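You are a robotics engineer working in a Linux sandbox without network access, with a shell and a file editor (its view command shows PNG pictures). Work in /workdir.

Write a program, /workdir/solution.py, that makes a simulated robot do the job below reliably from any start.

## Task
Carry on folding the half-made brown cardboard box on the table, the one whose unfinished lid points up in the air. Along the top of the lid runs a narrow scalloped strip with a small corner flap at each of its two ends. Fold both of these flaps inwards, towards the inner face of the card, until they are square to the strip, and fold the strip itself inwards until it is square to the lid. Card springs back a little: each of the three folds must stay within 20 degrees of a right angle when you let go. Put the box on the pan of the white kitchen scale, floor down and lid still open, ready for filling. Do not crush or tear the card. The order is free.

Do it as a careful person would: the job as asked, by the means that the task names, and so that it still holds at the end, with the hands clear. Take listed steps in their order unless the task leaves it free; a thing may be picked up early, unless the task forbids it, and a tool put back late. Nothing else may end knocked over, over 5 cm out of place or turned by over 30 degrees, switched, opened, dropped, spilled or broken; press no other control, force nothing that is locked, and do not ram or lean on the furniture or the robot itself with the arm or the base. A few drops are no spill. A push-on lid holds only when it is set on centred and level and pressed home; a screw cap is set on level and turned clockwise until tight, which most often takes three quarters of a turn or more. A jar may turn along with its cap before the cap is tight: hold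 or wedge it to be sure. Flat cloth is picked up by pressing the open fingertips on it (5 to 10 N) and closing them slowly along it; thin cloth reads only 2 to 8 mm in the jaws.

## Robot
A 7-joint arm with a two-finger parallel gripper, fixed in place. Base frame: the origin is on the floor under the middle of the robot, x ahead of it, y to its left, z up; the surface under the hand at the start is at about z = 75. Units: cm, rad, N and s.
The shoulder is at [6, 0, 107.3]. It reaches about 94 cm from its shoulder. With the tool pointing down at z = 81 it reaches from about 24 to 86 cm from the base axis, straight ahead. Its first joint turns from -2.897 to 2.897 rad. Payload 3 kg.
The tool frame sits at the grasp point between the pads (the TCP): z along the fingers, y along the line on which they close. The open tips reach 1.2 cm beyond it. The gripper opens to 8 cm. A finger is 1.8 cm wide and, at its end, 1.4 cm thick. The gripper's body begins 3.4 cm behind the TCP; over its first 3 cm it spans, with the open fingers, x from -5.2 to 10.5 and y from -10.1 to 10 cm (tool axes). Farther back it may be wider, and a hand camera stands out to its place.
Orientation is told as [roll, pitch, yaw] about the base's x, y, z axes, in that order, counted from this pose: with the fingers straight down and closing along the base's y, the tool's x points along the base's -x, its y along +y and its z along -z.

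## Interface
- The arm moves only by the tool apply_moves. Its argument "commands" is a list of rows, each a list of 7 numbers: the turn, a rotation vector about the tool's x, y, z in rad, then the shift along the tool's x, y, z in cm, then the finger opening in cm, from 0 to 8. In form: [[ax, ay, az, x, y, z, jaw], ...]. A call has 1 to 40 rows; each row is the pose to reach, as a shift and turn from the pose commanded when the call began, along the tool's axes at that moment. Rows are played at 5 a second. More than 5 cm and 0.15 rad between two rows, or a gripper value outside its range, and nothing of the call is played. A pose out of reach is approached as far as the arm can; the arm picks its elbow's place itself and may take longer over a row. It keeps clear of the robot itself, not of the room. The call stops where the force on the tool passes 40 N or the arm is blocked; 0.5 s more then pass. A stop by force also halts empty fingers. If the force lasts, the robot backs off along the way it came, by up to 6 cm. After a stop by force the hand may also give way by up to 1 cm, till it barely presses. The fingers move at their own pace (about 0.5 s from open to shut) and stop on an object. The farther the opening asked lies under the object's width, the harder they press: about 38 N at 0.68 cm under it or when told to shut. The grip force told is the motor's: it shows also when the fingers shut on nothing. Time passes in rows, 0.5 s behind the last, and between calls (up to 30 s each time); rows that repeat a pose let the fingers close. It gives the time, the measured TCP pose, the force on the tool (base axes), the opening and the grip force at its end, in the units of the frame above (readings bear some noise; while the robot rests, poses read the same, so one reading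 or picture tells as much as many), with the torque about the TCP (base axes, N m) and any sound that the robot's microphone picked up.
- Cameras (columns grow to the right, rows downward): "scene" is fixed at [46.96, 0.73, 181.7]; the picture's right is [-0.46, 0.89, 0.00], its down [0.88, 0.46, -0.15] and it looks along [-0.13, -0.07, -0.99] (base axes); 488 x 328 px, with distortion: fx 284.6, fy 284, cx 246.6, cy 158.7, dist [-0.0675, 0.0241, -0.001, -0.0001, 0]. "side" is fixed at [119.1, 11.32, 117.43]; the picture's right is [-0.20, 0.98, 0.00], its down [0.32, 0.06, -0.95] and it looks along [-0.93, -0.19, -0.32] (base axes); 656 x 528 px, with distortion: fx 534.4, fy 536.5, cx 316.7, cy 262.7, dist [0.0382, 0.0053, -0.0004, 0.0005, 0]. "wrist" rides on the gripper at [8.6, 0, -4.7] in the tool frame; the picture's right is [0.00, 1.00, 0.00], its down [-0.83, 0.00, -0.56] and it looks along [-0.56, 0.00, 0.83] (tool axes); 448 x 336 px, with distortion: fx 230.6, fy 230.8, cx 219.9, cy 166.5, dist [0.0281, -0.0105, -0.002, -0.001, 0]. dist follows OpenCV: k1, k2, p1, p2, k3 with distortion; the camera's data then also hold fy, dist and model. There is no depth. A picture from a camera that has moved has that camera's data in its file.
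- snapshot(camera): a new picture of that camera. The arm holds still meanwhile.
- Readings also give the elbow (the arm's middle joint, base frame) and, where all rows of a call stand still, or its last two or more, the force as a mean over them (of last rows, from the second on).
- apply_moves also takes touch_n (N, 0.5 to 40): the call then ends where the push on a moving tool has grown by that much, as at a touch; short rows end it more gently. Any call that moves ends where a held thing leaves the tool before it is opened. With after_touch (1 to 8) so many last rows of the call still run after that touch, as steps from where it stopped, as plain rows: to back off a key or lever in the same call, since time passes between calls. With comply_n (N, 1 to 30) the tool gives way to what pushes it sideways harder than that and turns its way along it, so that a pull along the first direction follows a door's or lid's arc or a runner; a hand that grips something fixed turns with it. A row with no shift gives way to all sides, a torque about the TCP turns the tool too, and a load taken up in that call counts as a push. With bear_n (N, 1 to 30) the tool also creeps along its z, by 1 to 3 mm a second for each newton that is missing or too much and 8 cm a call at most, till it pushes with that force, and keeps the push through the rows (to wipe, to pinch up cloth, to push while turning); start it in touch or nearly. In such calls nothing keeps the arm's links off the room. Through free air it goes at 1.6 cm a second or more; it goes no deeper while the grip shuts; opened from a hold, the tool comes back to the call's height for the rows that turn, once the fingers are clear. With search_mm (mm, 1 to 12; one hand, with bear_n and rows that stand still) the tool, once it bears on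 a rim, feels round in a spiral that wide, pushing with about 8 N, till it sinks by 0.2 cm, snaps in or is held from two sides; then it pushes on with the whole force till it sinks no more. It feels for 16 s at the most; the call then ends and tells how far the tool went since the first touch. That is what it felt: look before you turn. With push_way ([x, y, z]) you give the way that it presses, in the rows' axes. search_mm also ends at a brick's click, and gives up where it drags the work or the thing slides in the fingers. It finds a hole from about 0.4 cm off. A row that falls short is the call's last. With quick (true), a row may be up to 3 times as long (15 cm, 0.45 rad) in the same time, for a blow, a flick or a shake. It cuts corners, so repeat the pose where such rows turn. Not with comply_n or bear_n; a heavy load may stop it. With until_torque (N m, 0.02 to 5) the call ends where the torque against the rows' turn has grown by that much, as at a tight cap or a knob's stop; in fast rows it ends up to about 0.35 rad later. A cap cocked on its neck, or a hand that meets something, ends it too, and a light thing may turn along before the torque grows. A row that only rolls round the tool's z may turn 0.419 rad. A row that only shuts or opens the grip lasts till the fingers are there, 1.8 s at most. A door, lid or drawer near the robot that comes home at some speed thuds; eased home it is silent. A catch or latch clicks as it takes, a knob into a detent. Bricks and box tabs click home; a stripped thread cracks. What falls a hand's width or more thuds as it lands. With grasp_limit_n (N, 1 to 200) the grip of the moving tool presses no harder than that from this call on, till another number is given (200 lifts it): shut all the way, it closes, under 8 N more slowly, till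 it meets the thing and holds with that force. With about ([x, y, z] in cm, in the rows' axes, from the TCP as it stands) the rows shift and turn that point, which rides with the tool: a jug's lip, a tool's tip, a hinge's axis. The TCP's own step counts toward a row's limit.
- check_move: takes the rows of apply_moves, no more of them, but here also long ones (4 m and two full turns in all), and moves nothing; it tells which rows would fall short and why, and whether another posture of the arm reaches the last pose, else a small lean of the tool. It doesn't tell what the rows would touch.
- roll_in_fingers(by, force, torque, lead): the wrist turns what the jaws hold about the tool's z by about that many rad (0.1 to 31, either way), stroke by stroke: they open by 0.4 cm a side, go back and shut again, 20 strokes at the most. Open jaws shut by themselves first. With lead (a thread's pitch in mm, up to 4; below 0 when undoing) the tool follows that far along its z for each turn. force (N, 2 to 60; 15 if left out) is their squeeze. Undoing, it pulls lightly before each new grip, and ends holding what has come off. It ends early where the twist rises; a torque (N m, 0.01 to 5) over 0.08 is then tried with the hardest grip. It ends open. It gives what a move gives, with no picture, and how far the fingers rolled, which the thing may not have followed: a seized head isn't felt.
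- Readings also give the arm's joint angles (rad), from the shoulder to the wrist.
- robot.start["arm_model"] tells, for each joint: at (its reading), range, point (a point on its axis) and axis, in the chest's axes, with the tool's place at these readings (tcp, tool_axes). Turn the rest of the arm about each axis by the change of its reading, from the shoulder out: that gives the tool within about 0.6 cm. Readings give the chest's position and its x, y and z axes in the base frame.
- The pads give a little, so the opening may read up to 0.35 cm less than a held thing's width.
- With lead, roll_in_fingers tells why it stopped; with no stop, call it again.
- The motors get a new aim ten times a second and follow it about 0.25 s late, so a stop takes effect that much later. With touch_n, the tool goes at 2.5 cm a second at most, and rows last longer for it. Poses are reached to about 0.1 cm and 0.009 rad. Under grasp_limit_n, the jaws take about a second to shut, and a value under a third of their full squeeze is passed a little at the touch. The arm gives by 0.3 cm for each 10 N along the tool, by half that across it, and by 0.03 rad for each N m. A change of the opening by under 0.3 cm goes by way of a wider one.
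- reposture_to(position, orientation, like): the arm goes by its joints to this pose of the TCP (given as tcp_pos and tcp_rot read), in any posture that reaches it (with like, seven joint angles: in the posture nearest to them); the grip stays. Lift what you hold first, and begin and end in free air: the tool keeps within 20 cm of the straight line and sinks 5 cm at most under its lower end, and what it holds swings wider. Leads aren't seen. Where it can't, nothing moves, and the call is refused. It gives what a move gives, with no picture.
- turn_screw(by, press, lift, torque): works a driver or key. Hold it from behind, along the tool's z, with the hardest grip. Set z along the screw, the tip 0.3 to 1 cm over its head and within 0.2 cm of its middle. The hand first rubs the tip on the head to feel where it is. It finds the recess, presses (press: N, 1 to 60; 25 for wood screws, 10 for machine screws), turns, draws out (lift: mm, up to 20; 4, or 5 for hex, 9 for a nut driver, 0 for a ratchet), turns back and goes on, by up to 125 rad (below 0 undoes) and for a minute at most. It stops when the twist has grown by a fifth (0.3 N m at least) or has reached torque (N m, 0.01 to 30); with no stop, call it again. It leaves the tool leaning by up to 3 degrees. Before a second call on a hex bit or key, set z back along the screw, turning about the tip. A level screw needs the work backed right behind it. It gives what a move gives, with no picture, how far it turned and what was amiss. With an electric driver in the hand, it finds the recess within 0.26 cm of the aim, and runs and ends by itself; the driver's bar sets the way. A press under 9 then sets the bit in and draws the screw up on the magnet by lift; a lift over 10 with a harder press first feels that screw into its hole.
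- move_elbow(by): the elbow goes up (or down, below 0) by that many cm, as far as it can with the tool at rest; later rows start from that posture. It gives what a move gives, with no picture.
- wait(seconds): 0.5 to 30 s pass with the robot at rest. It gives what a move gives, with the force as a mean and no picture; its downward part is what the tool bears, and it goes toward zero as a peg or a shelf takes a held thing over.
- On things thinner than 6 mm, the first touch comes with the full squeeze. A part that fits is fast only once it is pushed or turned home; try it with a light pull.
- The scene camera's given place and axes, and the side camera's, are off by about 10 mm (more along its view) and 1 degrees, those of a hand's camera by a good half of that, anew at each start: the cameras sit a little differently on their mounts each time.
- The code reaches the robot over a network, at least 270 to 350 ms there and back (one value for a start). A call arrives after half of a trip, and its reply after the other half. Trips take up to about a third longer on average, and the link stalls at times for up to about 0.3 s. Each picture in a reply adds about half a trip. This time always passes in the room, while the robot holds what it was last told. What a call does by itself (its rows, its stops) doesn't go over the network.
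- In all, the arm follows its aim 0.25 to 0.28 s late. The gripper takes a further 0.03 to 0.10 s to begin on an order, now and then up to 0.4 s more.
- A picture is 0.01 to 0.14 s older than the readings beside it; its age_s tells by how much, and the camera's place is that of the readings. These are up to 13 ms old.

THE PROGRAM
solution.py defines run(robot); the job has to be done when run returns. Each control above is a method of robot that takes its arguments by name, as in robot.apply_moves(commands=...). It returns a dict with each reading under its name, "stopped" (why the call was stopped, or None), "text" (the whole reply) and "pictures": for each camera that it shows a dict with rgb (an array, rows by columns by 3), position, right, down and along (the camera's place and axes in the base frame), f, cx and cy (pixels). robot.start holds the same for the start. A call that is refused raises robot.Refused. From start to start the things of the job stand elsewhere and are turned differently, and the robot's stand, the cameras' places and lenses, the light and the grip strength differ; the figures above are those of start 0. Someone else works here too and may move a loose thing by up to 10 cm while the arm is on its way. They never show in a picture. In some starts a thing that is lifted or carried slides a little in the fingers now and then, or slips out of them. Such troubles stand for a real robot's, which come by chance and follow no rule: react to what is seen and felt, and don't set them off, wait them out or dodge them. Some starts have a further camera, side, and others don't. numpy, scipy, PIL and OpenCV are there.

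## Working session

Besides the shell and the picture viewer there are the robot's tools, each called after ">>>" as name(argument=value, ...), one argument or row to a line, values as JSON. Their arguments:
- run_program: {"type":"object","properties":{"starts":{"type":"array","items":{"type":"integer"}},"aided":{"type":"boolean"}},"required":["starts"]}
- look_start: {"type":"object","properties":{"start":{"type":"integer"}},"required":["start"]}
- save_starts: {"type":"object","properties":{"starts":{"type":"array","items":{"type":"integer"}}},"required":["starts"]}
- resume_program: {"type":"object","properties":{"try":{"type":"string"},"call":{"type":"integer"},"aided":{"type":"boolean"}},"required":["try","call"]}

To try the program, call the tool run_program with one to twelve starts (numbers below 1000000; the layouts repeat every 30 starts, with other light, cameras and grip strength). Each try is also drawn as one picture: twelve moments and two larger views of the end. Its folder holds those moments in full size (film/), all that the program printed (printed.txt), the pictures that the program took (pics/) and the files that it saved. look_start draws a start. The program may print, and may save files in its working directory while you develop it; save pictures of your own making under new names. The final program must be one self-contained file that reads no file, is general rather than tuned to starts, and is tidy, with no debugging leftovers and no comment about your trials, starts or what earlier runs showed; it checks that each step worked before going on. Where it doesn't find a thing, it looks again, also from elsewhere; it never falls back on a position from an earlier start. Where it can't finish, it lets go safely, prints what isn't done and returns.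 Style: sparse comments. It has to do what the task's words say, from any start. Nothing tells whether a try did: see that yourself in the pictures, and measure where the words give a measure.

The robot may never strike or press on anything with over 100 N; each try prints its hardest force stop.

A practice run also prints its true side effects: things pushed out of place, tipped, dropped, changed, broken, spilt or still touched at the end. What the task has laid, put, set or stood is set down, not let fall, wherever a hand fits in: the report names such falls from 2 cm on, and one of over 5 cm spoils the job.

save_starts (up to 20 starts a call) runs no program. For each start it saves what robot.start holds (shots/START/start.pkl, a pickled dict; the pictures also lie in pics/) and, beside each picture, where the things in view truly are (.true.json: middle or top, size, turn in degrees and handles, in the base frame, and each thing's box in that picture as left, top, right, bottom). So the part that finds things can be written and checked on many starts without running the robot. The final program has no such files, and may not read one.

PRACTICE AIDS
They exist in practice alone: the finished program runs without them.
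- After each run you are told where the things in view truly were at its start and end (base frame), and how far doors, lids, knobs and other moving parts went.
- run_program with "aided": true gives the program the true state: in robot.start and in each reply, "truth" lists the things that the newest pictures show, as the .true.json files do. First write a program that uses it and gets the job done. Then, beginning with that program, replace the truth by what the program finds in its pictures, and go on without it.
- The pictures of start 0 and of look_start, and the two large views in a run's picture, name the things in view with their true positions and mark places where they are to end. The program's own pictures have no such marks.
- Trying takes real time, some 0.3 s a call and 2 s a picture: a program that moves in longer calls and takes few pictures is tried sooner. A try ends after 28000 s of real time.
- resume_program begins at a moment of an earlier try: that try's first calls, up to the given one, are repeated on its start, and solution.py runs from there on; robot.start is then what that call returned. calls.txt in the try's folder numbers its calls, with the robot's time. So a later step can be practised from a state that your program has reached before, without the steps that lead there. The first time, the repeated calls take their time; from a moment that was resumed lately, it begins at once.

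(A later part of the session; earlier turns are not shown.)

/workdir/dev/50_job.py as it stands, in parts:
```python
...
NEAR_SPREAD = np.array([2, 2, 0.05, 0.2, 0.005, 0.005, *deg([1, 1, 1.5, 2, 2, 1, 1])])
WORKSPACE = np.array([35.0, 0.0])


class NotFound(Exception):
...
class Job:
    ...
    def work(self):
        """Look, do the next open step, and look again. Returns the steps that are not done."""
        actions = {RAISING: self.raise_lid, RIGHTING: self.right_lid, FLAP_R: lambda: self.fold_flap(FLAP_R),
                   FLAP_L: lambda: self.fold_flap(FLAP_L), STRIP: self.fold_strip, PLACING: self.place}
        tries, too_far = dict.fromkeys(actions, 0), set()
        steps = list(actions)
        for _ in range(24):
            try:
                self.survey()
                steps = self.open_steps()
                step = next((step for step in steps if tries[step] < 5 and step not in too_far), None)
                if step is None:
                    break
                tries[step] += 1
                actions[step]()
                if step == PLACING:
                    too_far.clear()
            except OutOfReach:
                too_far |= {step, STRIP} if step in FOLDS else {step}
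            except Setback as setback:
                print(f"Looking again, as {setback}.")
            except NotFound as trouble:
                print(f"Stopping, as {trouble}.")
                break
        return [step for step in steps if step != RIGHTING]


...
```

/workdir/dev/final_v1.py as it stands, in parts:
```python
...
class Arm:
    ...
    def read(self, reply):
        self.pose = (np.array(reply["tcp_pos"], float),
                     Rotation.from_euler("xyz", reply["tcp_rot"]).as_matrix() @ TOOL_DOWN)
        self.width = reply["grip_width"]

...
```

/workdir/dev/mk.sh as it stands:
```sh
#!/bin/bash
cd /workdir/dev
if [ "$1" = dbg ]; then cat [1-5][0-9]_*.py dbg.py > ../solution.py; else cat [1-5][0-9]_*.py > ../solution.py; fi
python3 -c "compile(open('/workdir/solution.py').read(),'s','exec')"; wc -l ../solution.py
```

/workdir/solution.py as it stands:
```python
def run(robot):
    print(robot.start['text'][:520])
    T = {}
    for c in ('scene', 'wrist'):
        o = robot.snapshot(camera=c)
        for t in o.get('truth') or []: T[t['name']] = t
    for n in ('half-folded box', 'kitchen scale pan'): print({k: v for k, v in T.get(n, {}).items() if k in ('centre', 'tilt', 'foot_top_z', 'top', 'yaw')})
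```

>>> resume_program(
  try="090_start49",
  call=89,
  aided=true,
)

```text
start 49: the program ran to its end; ended at 216 s after 2 calls; force stops 0; side effects: half box front is still touched; half box lip is still touched; half box lip does not stay where it was left; picture: runs/091_start49/film.png
truly, at the start (base frame, cm): right lid corner flap middle [26.1, -30.0, 95.9], turned to 10.0 degrees (shut 90.0, open 0.0); left lid corner flap middle [29.6, -50.4, 95.9], turned to 10.0 degrees (shut 90.0, open 0.0); front lid skirt middle [27.5, -40.3, 96.0], turned to 30.0 degrees (shut 90.0, open 0.0); half-folded box middle [36.2, -38.8, 75.0], turned 10.0 degrees; kitchen scale pan top [67.4, 10.0, 76.8], turned -90.0 degrees; lid right locking tongue middle [25.3, -29.9, 92.2], turned to -0.0 degrees (shut 11.0, open 0.0); right lid skirt middle [26.2, -29.8, 87.5], turned to -0.0 degrees (shut 90.0, open 0.0); front right locking tongue middle [38.4, -30.9, 79.6], turned to 25.0 degrees (shut 25.0, open 0.0); lid panel middle [27.9, -40.2, 88.0], turned to -0.0 degrees (shut 90.0, open 0.0); back right locking tongue middle [31.4, -31.5, 79.4], turned to -0.0 degrees (shut 25.0, open 0.0); front right corner flap middle [37.9, -30.6, 78.5], turned to 90.0 degrees (shut 90.0, open 0.0); right wall middle [34.8, -30.9, 78.3], turned to 90.0 degrees (shut 90.0, open 0.0); back right corner flap middle [31.0, -31.9, 78.8], turned to 93.0 degrees (shut 90.0, open 0.0)
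truly, at the end (base frame, cm): right lid corner flap middle [47.2, -14.2, 94.4], turned to 89.5 degrees (shut 90.0, open 0.0); left lid corner flap middle [48.4, -30.6, 94.2], turned to 90.3 degrees (shut 90.0, open 0.0); front lid skirt middle [47.8, -22.5, 96.5], turned to 70.5 degrees (shut 90.0, open 0.0); half-folded box middle [46.2, -22.3, 76.6], turned 4.0 degrees; kitchen scale pan top [67.4, 10.0, 76.8], turned -90.0 degrees; front wall middle [52.8, -21.9, 78.5], turned to 90.0 degrees (shut 90.0, open 0.0); front right locking tongue middle [50.1, -14.6, 80.2], turned to 25.0 degrees (shut 25.0, open 0.0); front left locking tongue middle [51.2, -29.5, 80.0], turned to 25.0 degrees (shut 25.0, open 0.0); front right corner flap middle [49.4, -14.3, 79.3], turned to 89.9 degrees (shut 90.0, open 0.0); front left corner flap middle [50.5, -29.9, 79.1], turned to 90.0 degrees (shut 90.0, open 0.0); right wall middle [46.4, -14.3, 79.9], turned to 90.0 degrees (shut 90.0, open 0.0); left wall middle [47.5, -30.3, 79.6], turned to 90.0 degrees (shut 90.0, open 0.0); back right locking tongue middle [43.3, -14.6, 81.8], turned to -0.0 degrees (shut 25.0, open 0.0); back wall middle [41.0, -22.7, 81.4], turned to 87.5 degrees (shut 90.0, open 0.0); back left locking tongue middle [44.4, -30.5, 81.5], turned to 0.0 degrees (shut 25.0, open 0.0); back right corner flap middle [43.1, -14.9, 80.8], turned to 93.0 degrees (shut 90.0, open 0.0)
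truly, parts that move: right lid corner flap turns from 90 (shut) to 0 (open) degrees: 10 at the start, 10 to 89.9 on the way, 89.5 at the end; left lid corner flap turns from 90 (shut) to 0 (open) degrees: 10 at the start, 10 to 91.3 on the way, 90.3 at the end; front lid skirt turns from 90 (shut) to 0 (open) degrees: 30 at the start, 29.6 to 91 on the way, 70.5 at the end; lid right locking tongue turns from 11 (shut) to 0 (open) degrees: -0 at the start, -0 to -0 on the way, 0 at the end; right lid skirt turns from 90 (shut) to 0 (open) degrees: -0 at the start, -0 to -0 on the way, 0 at the end; front right locking tongue turns from 25 (shut) to 0 (open) degrees: 25 at the start, 25 to 25 on the way, 25 at the end; lid panel turns from 90 (shut) to 0 (open) degrees: -0 at the start, -0 to 21 on the way, 12.7 at the end; back right locking tongue turns from 25 (shut) to 0 (open) degrees: -0 at the start, -0 to -0 on the way, -0 at the end
t: 214.9
tcp_pos: [53.75, -21.8, 82.34]
tcp_rot: [0.228, 0.0, 1.646]
wrist_force: [-0.4, -0.2, -0.3]
wrist_torque: [-0.07, 0.02, -0.03]
grip_width: 0.0
finger_force: 39.5
joint angles: [-0.375, 0.431, -0.03, 2.152, -0.133, 0.766, -1.944]
elbow: [25.18, -7.99, 132.39]
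joints allow a turn about the tool's z of: [4.712, -2.269]
chest position: [0.0, 0.01, 107.29]
chest axes: [[1.0, 0.0, 0.0], [0.0, 1.0, 0.0], [0.0, 0.0, 1.0]]
stopped in row 15: the force on the tool changed by as much as was asked; the commanded pose 
{'centre': [46.2, -22.3, 76.6], 'yaw': 4.0, 'tilt': 14, 'foot_top_z': [75.0, 78.1]}
{'top': [67.4, 10.0, 76.8], 'yaw': -90.0}
```

>>> resume_program(
  try="090_start50",
  call=87,
  aided=true,
)

```text
start 50: the program ran to its end; ended at 225 s after 2 calls; force stops 0; side effects: half box front is still touched; half box lip is still touched; picture: runs/092_start50/film.png
truly, at the start (base frame, cm): right lid corner flap middle [45.2, 31.3, 95.9], turned to 10.0 degrees (shut 90.0, open 0.0); left lid corner flap middle [55.7, 13.4, 95.9], turned to 10.0 degrees (shut 90.0, open 0.0); front lid skirt middle [50.1, 22.2, 96.0], turned to 30.0 degrees (shut 90.0, open 0.0); half-folded box middle [57.7, 26.6, 75.0], turned 30.0 degrees; kitchen scale pan top [41.8, 65.4, 76.8], turned -45.0 degrees; lid left locking tongue middle [55.2, 12.8, 92.2], turned to -0.0 degrees (shut 11.0, open 0.0); left lid skirt middle [55.9, 13.3, 87.5], turned to -0.0 degrees (shut 90.0, open 0.0); lid panel middle [50.5, 22.4, 88.0], turned to -0.0 degrees (shut 90.0, open 0.0); back left corner flap middle [58.2, 18.0, 78.8], turned to 93.0 degrees (shut 90.0, open 0.0)
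truly, at the end (base frame, cm): right lid corner flap middle [59.3, 44.4, 94.4], turned to 89.9 degrees (shut 90.0, open 0.0); left lid corner flap middle [46.0, 34.8, 94.4], turned to 89.9 degrees (shut 90.0, open 0.0); front lid skirt middle [52.6, 39.7, 96.6], turned to 68.8 degrees (shut 90.0, open 0.0); half-folded box middle [51.4, 41.2, 76.6], turned -54.0 degrees; kitchen scale pan top [41.8, 65.4, 76.8], turned -45.0 degrees; front wall middle [55.3, 35.8, 78.4], turned to 90.2 degrees (shut 90.0, open 0.0); front left locking tongue middle [48.1, 33.2, 80.1], turned to 25.0 degrees (shut 25.0, open 0.0); front right locking tongue middle [60.1, 41.9, 80.1], turned to 25.0 degrees (shut 25.0, open 0.0); front left corner flap middle [47.3, 33.6, 79.2], turned to 90.0 degrees (shut 90.0, open 0.0); front right corner flap middle [60.0, 42.7, 79.2], turned to 90.0 degrees (shut 90.0, open 0.0); left wall middle [45.4, 35.9, 79.8], turned to 90.0 degrees (shut 90.0, open 0.0); right wall middle [58.4, 45.3, 79.7], turned to 90.0 degrees (shut 90.0, open 0.0); back left corner flap middle [43.8, 38.7, 80.7], turned to 93.0 degrees (shut 90.0, open 0.0); back wall middle [48.5, 45.3, 81.5], turned to 88.4 degrees (shut 90.0, open 0.0); lid panel middle [50.2, 43.0, 90.7], turned to 6.1 degrees (shut 90.0, open 0.0); back right locking tongue middle [56.6, 47.8, 81.7], turned to 0.0 degrees (shut 25.0, open 0.0)
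truly, parts that move: right lid corner flap turns from 90 (shut) to 0 (open) degrees: 10 at the start, 10 to 90.8 on the way, 89.9 at the end; left lid corner flap turns from 90 (shut) to 0 (open) degrees: 10 at the start, 9.9 to 90.7 on the way, 89.9 at the end; front lid skirt turns from 90 (shut) to 0 (open) degrees: 30 at the start, 27.9 to 90.6 on the way, 68.8 at the end; lid left locking tongue turns from 11 (shut) to 0 (open) degrees: -0 at the start, -0 to -0 on the way, 0 at the end; left lid skirt turns from 90 (shut) to 0 (open) degrees: -0 at the start, -0 to -0 on the way, -0 at the end; lid panel turns from 90 (shut) to 0 (open) degrees: -0 at the start, -0 to 22.3 on the way, 6.1 at the end; back left corner flap turns from 90 (shut) to 0 (open) degrees: 93 at the start, 93 to 93 on the way, 93 at the end; lid right locking tongue turns from 11 (shut) to 0 (open) degrees: -0 at the start, -0 to -0 on the way, 0 at the end
t: 223.8
tcp_pos: [55.71, 34.89, 82.41]
tcp_rot: [0.229, 0.002, 0.625]
wrist_force: [0.6, 0.0, -0.1]
wrist_torque: [-0.01, 0.01, 0.02]
grip_width: 0.01
finger_force: 22.1
joint angles: [0.635, 0.557, -0.061, 1.967, 0.426, 0.675, -0.382]
elbow: [25.28, 13.66, 129.54]
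joints allow a turn about the tool's z of: [2.793, -4.189]
chest position: [0.02, 0.0, 107.3]
chest axes: [[1.0, 0.0, 0.0], [0.0, 1.0, 0.0], [0.0, 0.0, 1.0]]
stopped in row 32: the force on the tool changed by as much as was asked; the commanded pose no
{'centre': [51.4, 41.2, 76.6], 'yaw': -54.0, 'tilt': 15, 'foot_top_z': [75.0, 78.1]}
{'top': [41.8, 65.4, 76.8], 'yaw': -45.0}
```

```bash
cd /workdir/dev && python3 - <<'E'
s=open('50_job.py').read()
s=s.replace('''WORKSPACE = np.array([35.0, 0.0])
''','''WORKSPACE = np.array([35.0, 0.0])
ROUNDS, TRIES_PER_STEP = 40, 9
''')
s=s.replace('for _ in range(24):','for _ in range(ROUNDS):').replace('tries[step] < 5 and','tries[step] < TRIES_PER_STEP and')
open('50_job.py','w').write(s)
E
./mk.sh; awk 'length>120' ../solution.py; diff final_v1.py ../solution.py; cp ../solution.py final_v2.py
```

```text
1194 ../solution.py
892a893
> ROUNDS, TRIES_PER_STEP = 40, 9
1167c1168
<         for _ in range(24):
---
>         for _ in range(ROUNDS):
1171c1172
<                 step = next((step for step in steps if tries[step] < 5 and step not in too_far), None)
---
>                 step = next((step for step in steps if tries[step] < TRIES_PER_STEP and step not in too_far), None)
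```

>>> run_program(
  starts=[52,53,55,56,58,59,60,61,62,63,64,65],
)

```text
start 52: the program ran to its end; ended at 238 s after 100 calls; force stops 0; side effects: none; picture: runs/093_start52/film.png
truly, at the start (base frame, cm): right lid corner flap middle [38.6, 14.3, 95.9], turned to 10.0 degrees (shut 90.0, open 0.0); left lid corner flap middle [58.4, 20.3, 95.9], turned to 10.0 degrees (shut 90.0, open 0.0); front lid skirt middle [48.6, 17.0, 96.0], turned to 30.0 degrees (shut 90.0, open 0.0); half-folded box middle [46.0, 25.4, 75.0], turned 107.0 degrees; kitchen scale pan top [34.5, 48.6, 76.8], turned -45.0 degrees; lid right locking tongue middle [38.5, 13.5, 92.2], turned to -0.0 degrees (shut 11.0, open 0.0); lid left locking tongue middle [58.9, 19.7, 92.2], turned to -0.0 degrees (shut 11.0, open 0.0); lid panel middle [48.5, 17.4, 88.0], turned to -0.0 degrees (shut 90.0, open 0.0); right lid skirt middle [38.4, 14.4, 87.5], turned to -0.0 degrees (shut 90.0, open 0.0); left lid skirt middle [58.5, 20.5, 87.5], turned to -0.0 degrees (shut 90.0, open 0.0); back wall middle [48.0, 19.0, 78.5], turned to 79.5 degrees (shut 90.0, open 0.0); back right locking tongue middle [39.4, 19.7, 79.4], turned to -0.0 degrees (shut 25.0, open 0.0); back right corner flap middle [39.8, 19.3, 78.8], turned to 93.0 degrees (shut 90.0, open 0.0); back left corner flap middle [54.5, 23.8, 78.8], turned to 93.0 degrees (shut 90.0, open 0.0); right wall middle [38.4, 23.1, 78.3], turned to 90.0 degrees (shut 90.0, open 0.0); left wall middle [53.7, 27.7, 78.3], turned to 90.0 degrees (shut 90.0, open 0.0)
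truly, at the end (base frame, cm): right lid corner flap middle [27.3, 52.9, 93.8], turned to 90.2 degrees (shut 90.0, open 0.0); left lid corner flap middle [39.0, 41.4, 93.8], turned to 90.3 degrees (shut 90.0, open 0.0); front lid skirt middle [33.1, 47.1, 95.9], turned to 80.0 degrees (shut 90.0, open 0.0); half-folded box middle [34.6, 48.6, 76.8], turned 46.0 degrees; kitchen scale pan top [34.5, 48.6, 76.8], turned -45.0 degrees; lid right locking tongue middle [23.8, 52.8, 94.1], turned to 0.0 degrees (shut 11.0, open 0.0); lid panel middle [30.9, 44.8, 89.9], turned to 13.2 degrees (shut 90.0, open 0.0); lid left locking tongue middle [39.0, 37.9, 94.1], turned to 0.0 degrees (shut 11.0, open 0.0); right lid skirt middle [23.3, 52.1, 89.4], turned to 0.1 degrees (shut 90.0, open 0.0); left lid skirt middle [38.4, 37.4, 89.4], turned to 0.1 degrees (shut 90.0, open 0.0); back right locking tongue middle [26.4, 51.7, 81.2], turned to 0.0 degrees (shut 25.0, open 0.0); back wall middle [30.3, 44.2, 80.3], turned to 86.8 degrees (shut 90.0, open 0.0); back right corner flap middle [26.6, 51.5, 80.3], turned to 93.0 degrees (shut 90.0, open 0.0); front right locking tongue middle [31.7, 56.3, 81.4], turned to 25.0 degrees (shut 25.0, open 0.0); right wall middle [28.9, 54.2, 80.1], turned to 90.0 degrees (shut 90.0, open 0.0); front right corner flap middle [31.1, 56.3, 80.3], turned to 90.0 degrees (shut 90.0, open 0.0)
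truly, parts that move: right lid corner flap turns from 90 (shut) to 0 (open) degrees: 10 at the start, 9 to 90.4 on the way, 90.2 at the end; left lid corner flap turns from 90 (shut) to 0 (open) degrees: 10 at the start, 10 to 91.3 on the way, 90.3 at the end; front lid skirt turns from 90 (shut) to 0 (open) degrees: 30 at the start, 28.6 to 91.1 on the way, 80 at the end; lid right locking tongue turns from 11 (shut) to 0 (open) degrees: -0 at the start, -0 to -0 on the way, 0 at the end; lid left locking tongue turns from 11 (shut) to 0 (open) degrees: -0 at the start, -0 to -0 on the way, 0 at the end; lid panel turns from 90 (shut) to 0 (open) degrees: -0 at the start, -0 to 22.3 on the way, 13.2 at the end; right lid skirt turns from 90 (shut) to 0 (open) degrees: -0 at the start, -0 to 0.1 on the way, 0.1 at the end; left lid skirt turns from 90 (shut) to 0 (open) degrees: -0 at the start, -0 to 0.1 on the way, 0.1 at the end
Done: the three folds are square and the box stands on the scale.

start 53: the program ran to its end; ended at 291 s after 116 calls; force stops 0; side effects: none; picture: runs/093_start53/film.png
truly, at the start (base frame, cm): right lid corner flap middle [68.8, 23.5, 95.9], turned to 10.0 degrees (shut 90.0, open 0.0); left lid corner flap middle [50.1, 14.6, 95.9], turned to 10.0 degrees (shut 90.0, open 0.0); front lid skirt middle [59.3, 19.4, 96.0], turned to 30.0 degrees (shut 90.0, open 0.0); half-folded box middle [63.1, 11.5, 75.0], turned -64.0 degrees; kitchen scale pan top [44.5, 51.5, 76.8], turned -45.0 degrees; lid left locking tongue middle [49.5, 15.2, 92.2], turned to -0.0 degrees (shut 11.0, open 0.0); kitchen scale tare button middle [41.0, 40.3, 76.9], slid to -0.0 (shut 0.0, open 0.2); left lid skirt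 middle [50.0, 14.4, 87.5], turned to -0.0 degrees (shut 90.0, open 0.0); lid panel middle [59.5, 19.0, 88.0], turned to -0.0 degrees (shut 90.0, open 0.0); kitchen scale middle [43.2, 50.3, 75.9], turned -45.0 degrees; lid right locking tongue middle [68.7, 24.3, 92.2], turned to -0.0 degrees (shut 11.0, open 0.0); right lid skirt middle [69.0, 23.5, 87.5], turned to -0.0 degrees (shut 90.0, open 0.0); back left locking tongue middle [54.3, 11.2, 79.4], turned to 0.0 degrees (shut 25.0, open 0.0); back left corner flap middle [54.4, 11.7, 78.8], turned to 93.0 degrees (shut 90.0, open 0.0); back wall middle [60.2, 17.4, 78.5], turned to 79.5 degrees (shut 90.0, open 0.0)
truly, at the end (base frame, cm): right lid corner flap middle [51.3, 47.1, 93.7], turned to 89.4 degrees (shut 90.0, open 0.0); left lid corner flap middle [39.7, 58.8, 93.7], turned to 90.1 degrees (shut 90.0, open 0.0); front lid skirt middle [45.5, 53.0, 95.9], turned to 78.9 degrees (shut 90.0, open 0.0); half-folded box middle [44.3, 51.7, 76.8], turned -135.0 degrees; kitchen scale pan top [44.5, 51.5, 76.8], turned -45.0 degrees; lid right locking tongue middle [54.8, 47.2, 94.1], turned to 0.0 degrees (shut 11.0, open 0.0); lid left locking tongue middle [39.8, 62.3, 94.1], turned to 0.0 degrees (shut 11.0, open 0.0); lid panel middle [47.9, 55.3, 89.9], turned to 13.6 degrees (shut 90.0, open 0.0); right lid skirt middle [55.3, 47.9, 89.4], turned to 0.2 degrees (shut 90.0, open 0.0); left lid skirt middle [40.6, 62.9, 89.4], turned to 0.2 degrees (shut 90.0, open 0.0); back wall middle [48.6, 56.1, 80.3], turned to 87.6 degrees (shut 90.0, open 0.0); front right locking tongue middle [47.0, 44.0, 81.4], turned to 25.0 degrees (shut 25.0, open 0.0); back right corner flap middle [52.1, 48.7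, 80.3], turned to 93.0 degrees (shut 90.0, open 0.0); back left locking tongue middle [41.1, 59.9, 81.2], turned to -0.0 degrees (shut 25.0, open 0.0); right wall middle [49.9, 46.0, 80.1], turned to 90.0 degrees (shut 90.0, open 0.0); front left locking tongue middle [36.5, 54.6, 81.4], turned to 25.0 degrees (shut 25.0, open 0.0)
truly, parts that move: right lid corner flap turns from 90 (shut) to 0 (open) degrees: 10 at the start, 9.4 to 89.9 on the way, 89.4 at the end; left lid corner flap turns from 90 (shut) to 0 (open) degrees: 10 at the start, 10 to 90.1 on the way, 90.1 at the end; front lid skirt turns from 90 (shut) to 0 (open) degrees: 30 at the start, 28.2 to 91.2 on the way, 78.9 at the end; lid left locking tongue turns from 11 (shut) to 0 (open) degrees: -0 at the start, -0 to -0 on the way, 0 at the end; kitchen scale tare button slides from 0 (shut) to 2 (open) mm: -0 at the start, -0 to -0 on the way, -0 at the end; left lid skirt turns from 90 (shut) to 0 (open) degrees: -0 at the start, -0 to 0.2 on the way, 0.2 at the end; lid panel turns from 90 (shut) to 0 (open) degrees: -0 at the start, -0 to 23.2 on the way, 13.6 at the end; lid right locking tongue turns from 11 (shut) to 0 (open) degrees: -0 at the start, -0 to -0 on the way, 0 at the end
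Done: the three folds are square and the box stands on the scale.

start 55: the program ran to its end; ended at 244 s after 102 calls; force stops 0; side effects: none; picture: runs/093_start55/film.png
truly, at the start (base frame, cm): right lid corner flap middle [45.3, 43.8, 95.9], turned to 10.0 degrees (shut 90.0, open 0.0); left lid corner flap middle [25.0, 47.5, 95.9], turned to 10.0 degrees (shut 90.0, open 0.0); front lid skirt middle [35.2, 46.0, 96.0], turned to 30.0 degrees (shut 90.0, open 0.0); half-folded box middle [33.7, 37.3, 75.0], turned -100.0 degrees; kitchen scale pan top [40.0, 67.2, 76.8], turned -45.0 degrees; lid left locking tongue middle [24.8, 48.3, 92.2], turned to -0.0 degrees (shut 11.0, open 0.0); lid right locking tongue middle [45.8, 44.5, 92.2], turned to -0.0 degrees (shut 11.0, open 0.0); lid panel middle [35.2, 45.6, 88.0], turned to -0.0 degrees (shut 90.0, open 0.0); left lid skirt middle [24.8, 47.4, 87.5], turned to -0.0 degrees (shut 90.0, open 0.0); right lid skirt middle [45.5, 43.6, 87.5], turned to -0.0 degrees (shut 90.0, open 0.0); back wall middle [34.8, 43.9, 78.5], turned to 79.5 degrees (shut 90.0, open 0.0); back right locking tongue middle [42.2, 39.3, 79.4], turned to -0.0 degrees (shut 25.0, open 0.0); back left corner flap middle [26.8, 42.6, 78.8], turned to 93.0 degrees (shut 90.0, open 0.0); front left locking tongue middle [25.7, 35.2, 79.6], turned to 25.0 degrees (shut 25.0, open 0.0); back right corner flap middle [41.9, 39.9, 78.8], turned to 93.0 degrees (shut 90.0, open 0.0); front right locking tongue middle [40.4, 32.6, 79.6], turned to 25.0 degrees (shut 25.0, open 0.0)
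truly, at the end (base frame, cm): right lid corner flap middle [44.2, 74.5, 93.7], turned to 89.6 degrees (shut 90.0, open 0.0); left lid corner flap middle [32.4, 63.1, 93.7], turned to 89.9 degrees (shut 90.0, open 0.0); front lid skirt middle [38.3, 68.8, 95.8], turned to 80.4 degrees (shut 90.0, open 0.0); half-folded box middle [39.6, 67.4, 76.8], turned -46.0 degrees; kitchen scale pan top [40.0, 67.2, 76.8], turned -45.0 degrees; lid panel middle [36.0, 71.1, 89.9], turned to 14.3 degrees (shut 90.0, open 0.0); left lid skirt middle [28.4, 63.9, 89.4], turned to 0.2 degrees (shut 90.0, open 0.0); right lid skirt middle [43.5, 78.5, 89.4], turned to 0.2 degrees (shut 90.0, open 0.0); front left locking tongue middle [36.7, 59.7, 81.4], turned to 25.0 degrees (shut 25.0, open 0.0); back wall middle [35.3, 71.8, 80.3], turned to 86.7 degrees (shut 90.0, open 0.0); back left corner flap middle [31.7, 64.6, 80.3], turned to 93.0 degrees (shut 90.0, open 0.0); front right locking tongue middle [47.4, 70.1, 81.4], turned to 25.0 degrees (shut 25.0, open 0.0); front left corner flap middle [36.2, 59.7, 80.3], turned to 90.0 degrees (shut 90.0, open 0.0); left wall middle [33.9, 61.8, 80.1], turned to 90.0 degrees (shut 90.0, open 0.0); front wall middle [43.8, 63.1, 80.3], turned to 90.0 degrees (shut 90.0, open 0.0); back right locking tongue middle [43.0, 75.5, 81.2], turned to -0.0 degrees (shut 25.0, open 0.0)
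truly, parts that move: right lid corner flap turns from 90 (shut) to 0 (open) degrees: 10 at the start, 10 to 89.8 on the way, 89.6 at the end; left lid corner flap turns from 90 (shut) to 0 (open) degrees: 10 at the start, 10 to 90.3 on the way, 89.9 at the end; front lid skirt turns from 90 (shut) to 0 (open) degrees: 30 at the start, 29.1 to 91.1 on the way, 80.4 at the end; lid left locking tongue turns from 11 (shut) to 0 (open) degrees: -0 at the start, -0 to -0 on the way, 0 at the end; lid right locking tongue turns from 11 (shut) to 0 (open) degrees: -0 at the start, -0 to -0 on the way, 0 at the end; lid panel turns from 90 (shut) to 0 (open) degrees: -0 at the start, -0 to 23.1 on the way, 14.3 at the end; left lid skirt turns from 90 (shut) to 0 (open) degrees: -0 at the start, -0 to 0.2 on the way, 0.2 at the end; right lid skirt turns from 90 (shut) to 0 (open) degrees: -0 at the start, -0 to 0.2 on the way, 0.2 at the end
Done: the three folds are square and the box stands on the scale.

start 56: the program ran to its end; ended at 270 s after 101 calls; force stops 0; side effects: none; picture: runs/093_start56/film.png
truly, at the start (base frame, cm): right lid corner flap middle [61.3, 9.0, 95.9], turned to 10.0 degrees (shut 90.0, open 0.0); left lid corner flap middle [78.0, 21.3, 95.9], turned to 10.0 degrees (shut 90.0, open 0.0); front lid skirt middle [69.9, 14.9, 96.0], turned to 30.0 degrees (shut 90.0, open 0.0); half-folded box middle [64.6, 21.9, 75.0], turned 127.0 degrees; kitchen scale pan top [43.5, 57.7, 76.8], turned -45.0 degrees; lid right locking tongue middle [61.5, 8.2, 92.2], turned to -0.0 degrees (shut 11.0, open 0.0)
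truly, at the end (base frame, cm): right lid corner flap middle [39.0, 50.7, 93.7], turned to 90.1 degrees (shut 90.0, open 0.0); left lid corner flap middle [50.7, 62.2, 93.7], turned to 90.2 degrees (shut 90.0, open 0.0); front lid skirt middle [44.9, 56.5, 95.9], turned to 80.0 degrees (shut 90.0, open 0.0); half-folded box middle [43.6, 57.8, 76.8], turned 134.0 degrees; kitchen scale pan top [43.5, 57.7, 76.8], turned -45.0 degrees; lid right locking tongue middle [39.0, 47.3, 94.1], turned to 0.0 degrees (shut 11.0, open 0.0); right lid skirt middle [39.8, 46.7, 89.4], turned to 0.2 degrees (shut 90.0, open 0.0); lid panel middle [47.2, 54.1, 89.9], turned to 14.2 degrees (shut 90.0, open 0.0); lid left locking tongue middle [54.2, 62.1, 94.1], turned to 0.0 degrees (shut 11.0, open 0.0); left lid skirt middle [54.8, 61.4, 89.4], turned to 0.2 degrees (shut 90.0, open 0.0); front right locking tongue middle [35.8, 55.1, 81.4], turned to 25.0 degrees (shut 25.0, open 0.0); back right locking tongue middle [40.3, 49.7, 81.2], turned to 0.0 degrees (shut 25.0, open 0.0); front right corner flap middle [35.8, 54.5, 80.3], turned to 90.0 degrees (shut 90.0, open 0.0); right wall middle [37.9, 52.2, 80.1], turned to 90.0 degrees (shut 90.0, open 0.0); back right corner flap middle [40.5, 49.9, 80.3], turned to 93.0 degrees (shut 90.0, open 0.0); front wall middle [39.4, 62.1, 80.3], turned to 90.0 degrees (shut 90.0, open 0.0)
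truly, parts that move: right lid corner flap turns from 90 (shut) to 0 (open) degrees: 10 at the start, 10 to 90.3 on the way, 90.1 at the end; left lid corner flap turns from 90 (shut) to 0 (open) degrees: 10 at the start, 9.8 to 91.3 on the way, 90.2 at the end; front lid skirt turns from 90 (shut) to 0 (open) degrees: 30 at the start, 28.3 to 90.7 on the way, 80 at the end; lid right locking tongue turns from 11 (shut) to 0 (open) degrees: -0 at the start, -0 to -0 on the way, 0 at the end; right lid skirt turns from 90 (shut) to 0 (open) degrees: -0 at the start, -0 to 0.2 on the way, 0.2 at the end; lid panel turns from 90 (shut) to 0 (open) degrees: -0 at the start, -0 to 23.2 on the way, 14.2 at the end; back right locking tongue turns from 25 (shut) to 0 (open) degrees: -0 at the start, -0 to -0 on the way, 0 at the end; back right corner flap turns from 90 (shut) to 0 (open) degrees: 93 at the start, 93 to 93 on the way, 93 at the end
Done: the three folds are square and the box stands on the scale.

start 58: the program ran to its end; ended at 247 s after 101 calls; force stops 0; side effects: none; picture: runs/093_start58/film.png
truly, at the start (base frame, cm): right lid corner flap middle [43.9, 15.9, 95.9], turned to 10.0 degrees (shut 90.0, open 0.0); left lid corner flap middle [56.7, -0.4, 95.9], turned to 10.0 degrees (shut 90.0, open 0.0); front lid skirt middle [50.0, 7.5, 96.0], turned to 30.0 degrees (shut 90.0, open 0.0); half-folded box middle [56.9, 12.9, 75.0], turned 38.0 degrees; kitchen scale pan top [36.9, 51.1, 76.8], turned -45.0 degrees; lid right locking tongue middle [43.1, 15.6, 92.2], turned to -0.0 degrees (shut 11.0, open 0.0); lid left locking tongue middle [56.3, -1.1, 92.2], turned to -0.0 degrees (shut 11.0, open 0.0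); lid panel middle [50.3, 7.8, 88.0], turned to -0.0 degrees (shut 90.0, open 0.0); right lid skirt middle [43.9, 16.1, 87.5], turned to -0.0 degrees (shut 90.0, open 0.0); left lid skirt middle [56.9, -0.5, 87.5], turned to -0.0 degrees (shut 90.0, open 0.0); back wall middle [51.7, 8.8, 78.5], turned to 79.5 degrees (shut 90.0, open 0.0); back right locking tongue middle [49.2, 17.1, 79.4], turned to -0.0 degrees (shut 25.0, open 0.0); back right corner flap middle [49.0, 16.5, 78.8], turned to 93.0 degrees (shut 90.0, open 0.0); back left locking tongue middle [59.1, 4.5, 79.4], turned to 0.0 degrees (shut 25.0, open 0.0); back left corner flap middle [58.5, 4.4, 78.8], turned to 93.0 degrees (shut 90.0, open 0.0); right wall middle [52.0, 19.2, 78.3], turned to 90.0 degrees (shut 90.0, open 0.0)
truly, at the end (base frame, cm): right lid corner flap middle [30.1, 55.7, 93.7], turned to 88.8 degrees (shut 90.0, open 0.0); left lid corner flap middle [41.6, 44.0, 93.7], turned to 90.5 degrees (shut 90.0, open 0.0); front lid skirt middle [35.8, 49.8, 95.9], turned to 78.8 degrees (shut 90.0, open 0.0); half-folded box middle [37.1, 51.1, 76.8], turned 44.0 degrees; kitchen scale pan top [36.9, 51.1, 76.8], turned -45.0 degrees; lid right locking tongue middle [26.6, 55.7, 94.1], turned to 0.0 degrees (shut 11.0, open 0.0); lid panel middle [33.5, 47.5, 89.9], turned to 13.4 degrees (shut 90.0, open 0.0); right lid skirt middle [26.1, 55.0, 89.4], turned to 0.2 degrees (shut 90.0, open 0.0); lid left locking tongue middle [41.5, 40.5, 94.1], turned to 0.0 degrees (shut 11.0, open 0.0); left lid skirt middle [40.8, 39.9, 89.4], turned to 0.2 degrees (shut 90.0, open 0.0); back right locking tongue middle [29.1, 54.4, 81.2], turned to -0.0 degrees (shut 25.0, open 0.0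); back wall middle [32.7, 46.8, 80.3], turned to 87.6 degrees (shut 90.0, open 0.0); back right corner flap middle [29.3, 54.2, 80.3], turned to 93.0 degrees (shut 90.0, open 0.0); front right locking tongue middle [34.4, 58.9, 81.4], turned to 25.0 degrees (shut 25.0, open 0.0); right wall middle [31.6, 56.8, 80.1], turned to 90.0 degrees (shut 90.0, open 0.0); back left locking tongue middle [40.2, 42.9, 81.2], turned to -0.0 degrees (shut 25.0, open 0.0)
truly, parts that move: right lid corner flap turns from 90 (shut) to 0 (open) degrees: 10 at the start, 9.9 to 90.1 on the way, 88.8 at the end; left lid corner flap turns from 90 (shut) to 0 (open) degrees: 10 at the start, 9.7 to 90.9 on the way, 90.5 at the end; front lid skirt turns from 90 (shut) to 0 (open) degrees: 30 at the start, 23.5 to 90 on the way, 78.8 at the end; lid right locking tongue turns from 11 (shut) to 0 (open) degrees: -0 at the start, -0 to -0 on the way, 0 at the end; lid left locking tongue turns from 11 (shut) to 0 (open) degrees: -0 at the start, -0 to -0 on the way, 0 at the end; lid panel turns from 90 (shut) to 0 (open) degrees: -0 at the start, -0 to 23.4 on the way, 13.4 at the end; right lid skirt turns from 90 (shut) to 0 (open) degrees: -0 at the start, -0 to 0.2 on the way, 0.2 at the end; left lid skirt turns from 90 (shut) to 0 (open) degrees: -0 at the start, -0 to 0.2 on the way, 0.2 at the end
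Done: the three folds are square and the box stands on the scale.

start 59: the program ran to its end; ended at 276 s after 116 calls; force stops 0; side effects: none; picture: runs/093_start59/film.png
truly, at the start (base frame, cm): right lid corner flap middle [22.8, 43.7, 95.9], turned to 10.0 degrees (shut 90.0, open 0.0); left lid corner flap middle [31.8, 25.1, 95.9], turned to 10.0 degrees (shut 90.0, open 0.0); front lid skirt middle [26.9, 34.3, 96.0], turned to 30.0 degrees (shut 90.0, open 0.0); half-folded box middle [34.9, 38.1, 75.0], turned 26.0 degrees; kitchen scale pan top [46.9, 60.3, 76.8], turned -45.0 degrees; lid right locking tongue middle [22.0, 43.7, 92.2], turned to -0.0 degrees (shut 11.0, open 0.0); right lid skirt middle [22.8, 44.0, 87.5], turned to -0.0 degrees (shut 90.0, open 0.0); lid panel middle [27.3, 34.4, 88.0], turned to -0.0 degrees (shut 90.0, open 0.0); lid left locking tongue middle [31.2, 24.5, 92.2], turned to -0.0 degrees (shut 11.0, open 0.0); back right locking tongue middle [28.2, 43.8, 79.4], turned to -0.0 degrees (shut 25.0, open 0.0); back right corner flap middle [27.9, 43.3, 78.8], turned to 93.0 degrees (shut 90.0, open 0.0); right wall middle [31.4, 45.3, 78.3], turned to 90.0 degrees (shut 90.0, open 0.0); left lid skirt middle [32.0, 25.0, 87.5], turned to -0.0 degrees (shut 90.0, open 0.0); front right locking tongue middle [34.8, 46.3, 79.6], turned to 25.0 degrees (shut 25.0, open 0.0); front right corner flap middle [34.2, 46.5, 78.5], turned to 90.0 degrees (shut 90.0, open 0.0); back wall middle [28.9, 35.2, 78.5], turned to 79.5 degrees (shut 90.0, open 0.0)
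truly, at the end (base frame, cm): right lid corner flap middle [53.9, 55.8, 93.7], turned to 88.5 degrees (shut 90.0, open 0.0); left lid corner flap middle [42.3, 67.4, 93.7], turned to 89.7 degrees (shut 90.0, open 0.0); front lid skirt middle [48.1, 61.6, 95.9], turned to 80.4 degrees (shut 90.0, open 0.0); half-folded box middle [46.7, 60.2, 76.8], turned -135.0 degrees; kitchen scale pan top [46.9, 60.3, 76.8], turned -45.0 degrees; lid right locking tongue middle [57.3, 55.9, 94.1], turned to 0.0 degrees (shut 11.0, open 0.0); lid left locking tongue middle [42.3, 70.9, 94.1], turned to 0.0 degrees (shut 11.0, open 0.0); lid panel middle [50.4, 64.0, 89.9], turned to 14.0 degrees (shut 90.0, open 0.0); right lid skirt middle [57.9, 56.6, 89.4], turned to 0.2 degrees (shut 90.0, open 0.0); left lid skirt middle [43.0, 71.5, 89.4], turned to 0.2 degrees (shut 90.0, open 0.0); back right locking tongue middle [54.8, 57.1, 81.2], turned to -0.0 degrees (shut 25.0, open 0.0); back wall middle [51.1, 64.6, 80.3], turned to 86.8 degrees (shut 90.0, open 0.0); back right corner flap middle [54.6, 57.3, 80.3], turned to 93.0 degrees (shut 90.0, open 0.0); right wall middle [52.3, 54.6, 80.1], turned to 90.0 degrees (shut 90.0, open 0.0); front right corner flap middle [50.0, 52.5, 80.3], turned to 90.0 degrees (shut 90.0, open 0.0); front wall middle [42.4, 56.0, 80.3], turned to 90.0 degrees (shut 90.0, open 0.0)
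truly, parts that move: right lid corner flap turns from 90 (shut) to 0 (open) degrees: 10 at the start, 10 to 89.6 on the way, 88.5 at the end; left lid corner flap turns from 90 (shut) to 0 (open) degrees: 10 at the start, 10 to 90.2 on the way, 89.7 at the end; front lid skirt turns from 90 (shut) to 0 (open) degrees: 30 at the start, 27.1 to 91.2 on the way, 80.4 at the end; lid right locking tongue turns from 11 (shut) to 0 (open) degrees: -0 at the start, -0 to -0 on the way, 0 at the end; right lid skirt turns from 90 (shut) to 0 (open) degrees: -0 at the start, -0 to 0.2 on the way, 0.2 at the end; lid panel turns from 90 (shut) to 0 (open) degrees: -0 at the start, -0 to 22.9 on the way, 14 at the end; lid left locking tongue turns from 11 (shut) to 0 (open) degrees: -0 at the start, -0 to -0 on the way, 0 at the end; back right locking tongue turns from 25 (shut) to 0 (open) degrees: -0 at the start, -0 to -0 on the way, -0 at the end
Done: the three folds are square and the box stands on the scale.

start 60: the program ran to its end; ended at 250 s after 108 calls; force stops 0; side effects: none; picture: runs/093_start60/film.png
truly, at the start (base frame, cm): right lid corner flap middle [41.8, -2.5, 95.9], turned to 10.0 degrees (shut 90.0, open 0.0); left lid corner flap middle [25.9, -15.7, 95.9], turned to 10.0 degrees (shut 90.0, open 0.0); front lid skirt middle [33.6, -8.8, 96.0], turned to 30.0 degrees (shut 90.0, open 0.0); half-folded box middle [39.2, -15.6, 75.0], turned -50.0 degrees; kitchen scale pan top [65.5, 10.0, 76.8], turned -90.0 degrees; lid left locking tongue middle [25.2, -15.3, 92.2], turned to -0.0 degrees (shut 11.0, open 0.0); left lid skirt middle [25.8, -15.9, 87.5], turned to -0.0 degrees (shut 90.0, open 0.0); lid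 panel middle [33.8, -9.1, 88.0], turned to -0.0 degrees (shut 90.0, open 0.0); front left locking tongue middle [35.7, -23.1, 79.6], turned to 25.0 degrees (shut 25.0, open 0.0); back left locking tongue middle [30.8, -18.0, 79.4], turned to 0.0 degrees (shut 25.0, open 0.0); front left corner flap middle [35.1, -23.0, 78.5], turned to 90.0 degrees (shut 90.0, open 0.0); left wall middle [33.0, -20.7, 78.3], turned to 90.0 degrees (shut 90.0, open 0.0); back left corner flap middle [30.7, -17.4, 78.8], turned to 93.0 degrees (shut 90.0, open 0.0); lid right locking tongue middle [41.5, -1.8, 92.2], turned to -0.0 degrees (shut 11.0, open 0.0); front wall middle [43.0, -20.2, 78.5], turned to 90.0 degrees (shut 90.0, open 0.0); back wall middle [35.0, -10.5, 78.5], turned to 79.5 degrees (shut 90.0, open 0.0)
truly, at the end (base frame, cm): right lid corner flap middle [63.6, 18.1, 93.7], turned to 89.5 degrees (shut 90.0, open 0.0); front lid skirt middle [63.5, 9.9, 95.9], turned to 81.6 degrees (shut 90.0, open 0.0); half-folded box middle [65.6, 9.9, 76.8], turned -1.0 degrees; kitchen scale pan top [65.5, 10.0, 76.8], turned -90.0 degrees; lid right locking tongue middle [61.2, 20.6, 94.1], turned to 0.0 degrees (shut 11.0, open 0.0); lid panel middle [60.3, 10.0, 89.9], turned to 13.7 degrees (shut 90.0, open 0.0); right lid skirt middle [60.3, 20.5, 89.4], turned to 0.1 degrees (shut 90.0, open 0.0); lid left locking tongue middle [60.9, -0.7, 94.1], turned to 0.0 degrees (shut 11.0, open 0.0); left lid skirt middle [60.0, -0.6, 89.4], turned to 0.1 degrees (shut 90.0, open 0.0); back right locking tongue middle [62.2, 17.9, 81.2], turned to -0.0 degrees (shut 25.0, open 0.0); back wall middle [59.4, 10.0, 80.3], turned to 86.4 degrees (shut 90.0, open 0.0); back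 right corner flap middle [62.2, 17.6, 80.3], turned to 93.0 degrees (shut 90.0, open 0.0); front right locking tongue middle [69.2, 17.3, 81.4], turned to 25.0 degrees (shut 25.0, open 0.0); right wall middle [65.7, 17.9, 80.1], turned to 90.0 degrees (shut 90.0, open 0.0); front right corner flap middle [68.8, 17.7, 80.3], turned to 90.0 degrees (shut 90.0, open 0.0); back left corner flap middle [62.0, 2.3, 80.3], turned to 93.0 degrees (shut 90.0, open 0.0)
truly, parts that move: right lid corner flap turns from 90 (shut) to 0 (open) degrees: 10 at the start, 10 to 90.3 on the way, 89.5 at the end; left lid corner flap turns from 90 (shut) to 0 (open) degrees: 10 at the start, 10 to 90.4 on the way, 89.8 at the end; front lid skirt turns from 90 (shut) to 0 (open) degrees: 30 at the start, 24.6 to 90.9 on the way, 81.6 at the end; lid left locking tongue turns from 11 (shut) to 0 (open) degrees: -0 at the start, -0 to -0 on the way, 0 at the end; left lid skirt turns from 90 (shut) to 0 (open) degrees: -0 at the start, -0 to 0.1 on the way, 0.1 at the end; lid panel turns from 90 (shut) to 0 (open) degrees: -0 at the start, -0 to 21.2 on the way, 13.7 at the end; front left locking tongue turns from 25 (shut) to 0 (open) degrees: 25 at the start, 25 to 25 on the way, 25 at the end; back left locking tongue turns from 25 (shut) to 0 (open) degrees: 0 at the start, 0 to 0 on the way, 0 at the end
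Done: the three folds are square and the box stands on the scale.

start 61: the program ran to its end; ended at 247 s after 101 calls; force stops 0; side effects: none; picture: runs/093_start61/film.png
truly, at the start (base frame, cm): right lid corner flap middle [61.2, 16.8, 95.9], turned to 10.0 degrees (shut 90.0, open 0.0); left lid corner flap middle [40.5, 17.3, 95.9], turned to 10.0 degrees (shut 90.0, open 0.0); front lid skirt middle [50.8, 17.4, 96.0], turned to 30.0 degrees (shut 90.0, open 0.0); half-folded box middle [50.6, 8.6, 75.0], turned -91.0 degrees; kitchen scale pan top [47.7, 54.8, 76.8], turned -45.0 degrees; lid left locking tongue middle [40.2, 18.1, 92.2], turned to -0.0 degrees (shut 11.0, open 0.0); left lid skirt middle [40.3, 17.2, 87.5], turned to -0.0 degrees (shut 90.0, open 0.0)
truly, at the end (base frame, cm): right lid corner flap middle [55.2, 50.8, 93.8], turned to 89.8 degrees (shut 90.0, open 0.0); left lid corner flap middle [43.5, 62.3, 93.8], turned to 89.9 degrees (shut 90.0, open 0.0); front lid skirt middle [49.4, 56.6, 96.0], turned to 80.3 degrees (shut 90.0, open 0.0); half-folded box middle [47.7, 54.8, 76.8], turned -135.0 degrees; kitchen scale pan top [47.7, 54.8, 76.8], turned -45.0 degrees; lid right locking tongue middle [58.6, 50.8, 94.2], turned to 0.0 degrees (shut 11.0, open 0.0); lid left locking tongue middle [43.5, 65.7, 94.2], turned to 0.0 degrees (shut 11.0, open 0.0); lid panel middle [51.5, 58.7, 89.9], turned to 11.7 degrees (shut 90.0, open 0.0); right lid skirt middle [59.1, 51.4, 89.4], turned to 0.2 degrees (shut 90.0, open 0.0); left lid skirt middle [44.1, 66.2, 89.4], turned to 0.2 degrees (shut 90.0, open 0.0); back right locking tongue middle [55.9, 51.7, 81.2], turned to -0.0 degrees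 (shut 25.0, open 0.0); back wall middle [52.0, 59.3, 80.3], turned to 86.9 degrees (shut 90.0, open 0.0); back right corner flap middle [55.6, 52.0, 80.3], turned to 93.0 degrees (shut 90.0, open 0.0); right wall middle [53.4, 49.2, 80.1], turned to 90.0 degrees (shut 90.0, open 0.0); front left locking tongue middle [39.9, 57.6, 81.4], turned to 25.0 degrees (shut 25.0, open 0.0); front right corner flap middle [51.1, 47.2, 80.3], turned to 90.0 degrees (shut 90.0, open 0.0)
truly, parts that move: right lid corner flap turns from 90 (shut) to 0 (open) degrees: 10 at the start, 10 to 90.5 on the way, 89.8 at the end; left lid corner flap turns from 90 (shut) to 0 (open) degrees: 10 at the start, 10 to 89.9 on the way, 89.9 at the end; front lid skirt turns from 90 (shut) to 0 (open) degrees: 30 at the start, 25.7 to 91.3 on the way, 80.3 at the end; lid left locking tongue turns from 11 (shut) to 0 (open) degrees: -0 at the start, -0 to -0 on the way, 0 at the end; left lid skirt turns from 90 (shut) to 0 (open) degrees: -0 at the start, -0 to 0.2 on the way, 0.2 at the end; lid right locking tongue turns from 11 (shut) to 0 (open) degrees: -0 at the start, -0 to -0 on the way, 0 at the end; lid panel turns from 90 (shut) to 0 (open) degrees: -0 at the start, -0 to 21 on the way, 11.7 at the end; right lid skirt turns from 90 (shut) to 0 (open) degrees: -0 at the start, -0 to 0.2 on the way, 0.2 at the end
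Done: the three folds are square and the box stands on the scale.

start 62: the program ran to its end; ended at 358 s after 145 calls; force stops 0; side effects: none; picture: runs/093_start62/film.png
truly, at the start (base frame, cm): right lid corner flap middle [46.0, -31.5, 95.9], turned to 10.0 degrees (shut 90.0, open 0.0); left lid corner flap middle [66.1, -36.5, 95.9], turned to 10.0 degrees (shut 90.0, open 0.0); front lid skirt middle [55.9, -34.3, 96.0], turned to 30.0 degrees (shut 90.0, open 0.0); half-folded box middle [58.1, -25.8, 75.0], turned 76.0 degrees; kitchen scale pan top [74.5, 15.0, 76.8], turned -90.0 degrees; lid right locking tongue middle [45.5, -32.1, 92.2], turned to -0.0 degrees (shut 11.0, open 0.0); right lid skirt middle [45.9, -31.3, 87.5], turned to -0.0 degrees (shut 90.0, open 0.0); front right locking tongue middle [51.7, -20.6, 79.6], turned to 25.0 degrees (shut 25.0, open 0.0); front right corner flap middle [51.3, -20.9, 78.5], turned to 90.0 degrees (shut 90.0, open 0.0); lid panel middle [56.0, -34.0, 88.0], turned to -0.0 degrees (shut 90.0, open 0.0); right wall middle [50.3, -23.9, 78.3], turned to 90.0 degrees (shut 90.0, open 0.0); front wall middle [59.6, -20.0, 78.5], turned to 90.0 degrees (shut 90.0, open 0.0); back right locking tongue middle [49.5, -27.3, 79.4], turned to -0.0 degrees (shut 25.0, open 0.0); back right corner flap middle [49.7, -27.8, 78.8], turned to 93.0 degrees (shut 90.0, open 0.0); lid left locking tongue middle [66.2, -37.3, 92.2], turned to -0.0 degrees (shut 11.0, open 0.0); kitchen scale tare button middle [64.1, 9.5, 76.9], slid to -0.0 (shut 0.0, open 0.2)
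truly, at the end (base frame, cm): right lid corner flap middle [66.4, 13.1, 93.7], turned to 89.9 degrees (shut 90.0, open 0.0); left lid corner flap middle [82.8, 13.1, 93.7], turned to 90.2 degrees (shut 90.0, open 0.0); front lid skirt middle [74.6, 13.1, 95.9], turned to 80.5 degrees (shut 90.0, open 0.0); half-folded box middle [74.6, 15.0, 76.8], turned 90.0 degrees; kitchen scale pan top [74.5, 15.0, 76.8], turned -90.0 degrees; lid right locking tongue middle [64.0, 10.6, 94.1], turned to 0.0 degrees (shut 11.0, open 0.0); right lid skirt middle [64.1, 9.7, 89.4], turned to 0.2 degrees (shut 90.0, open 0.0); lid panel middle [74.6, 9.8, 89.9], turned to 13.3 degrees (shut 90.0, open 0.0); lid left locking tongue middle [85.2, 10.6, 94.1], turned to 0.0 degrees (shut 11.0, open 0.0); left lid skirt middle [85.1, 9.7, 89.4], turned to 0.2 degrees (shut 90.0, open 0.0); front right locking tongue middle [67.2, 18.5, 81.4], turned to 25.0 degrees (shut 25.0, open 0.0); back right locking tongue middle [66.6, 11.5, 81.2], turned to 0.0 degrees (shut 25.0, open 0.0); front right corner flap middle [66.8, 18.1, 80.3], turned to 90.0 degrees (shut 90.0, open 0.0); right wall middle [66.6, 15.0, 80.1], turned to 90.0 degrees (shut 90.0, open 0.0); back right corner flap middle [66.9, 11.5, 80.3], turned to 93.0 degrees (shut 90.0, open 0.0); front wall middle [74.6, 21.0, 80.3], turned to 90.0 degrees (shut 90.0, open 0.0)
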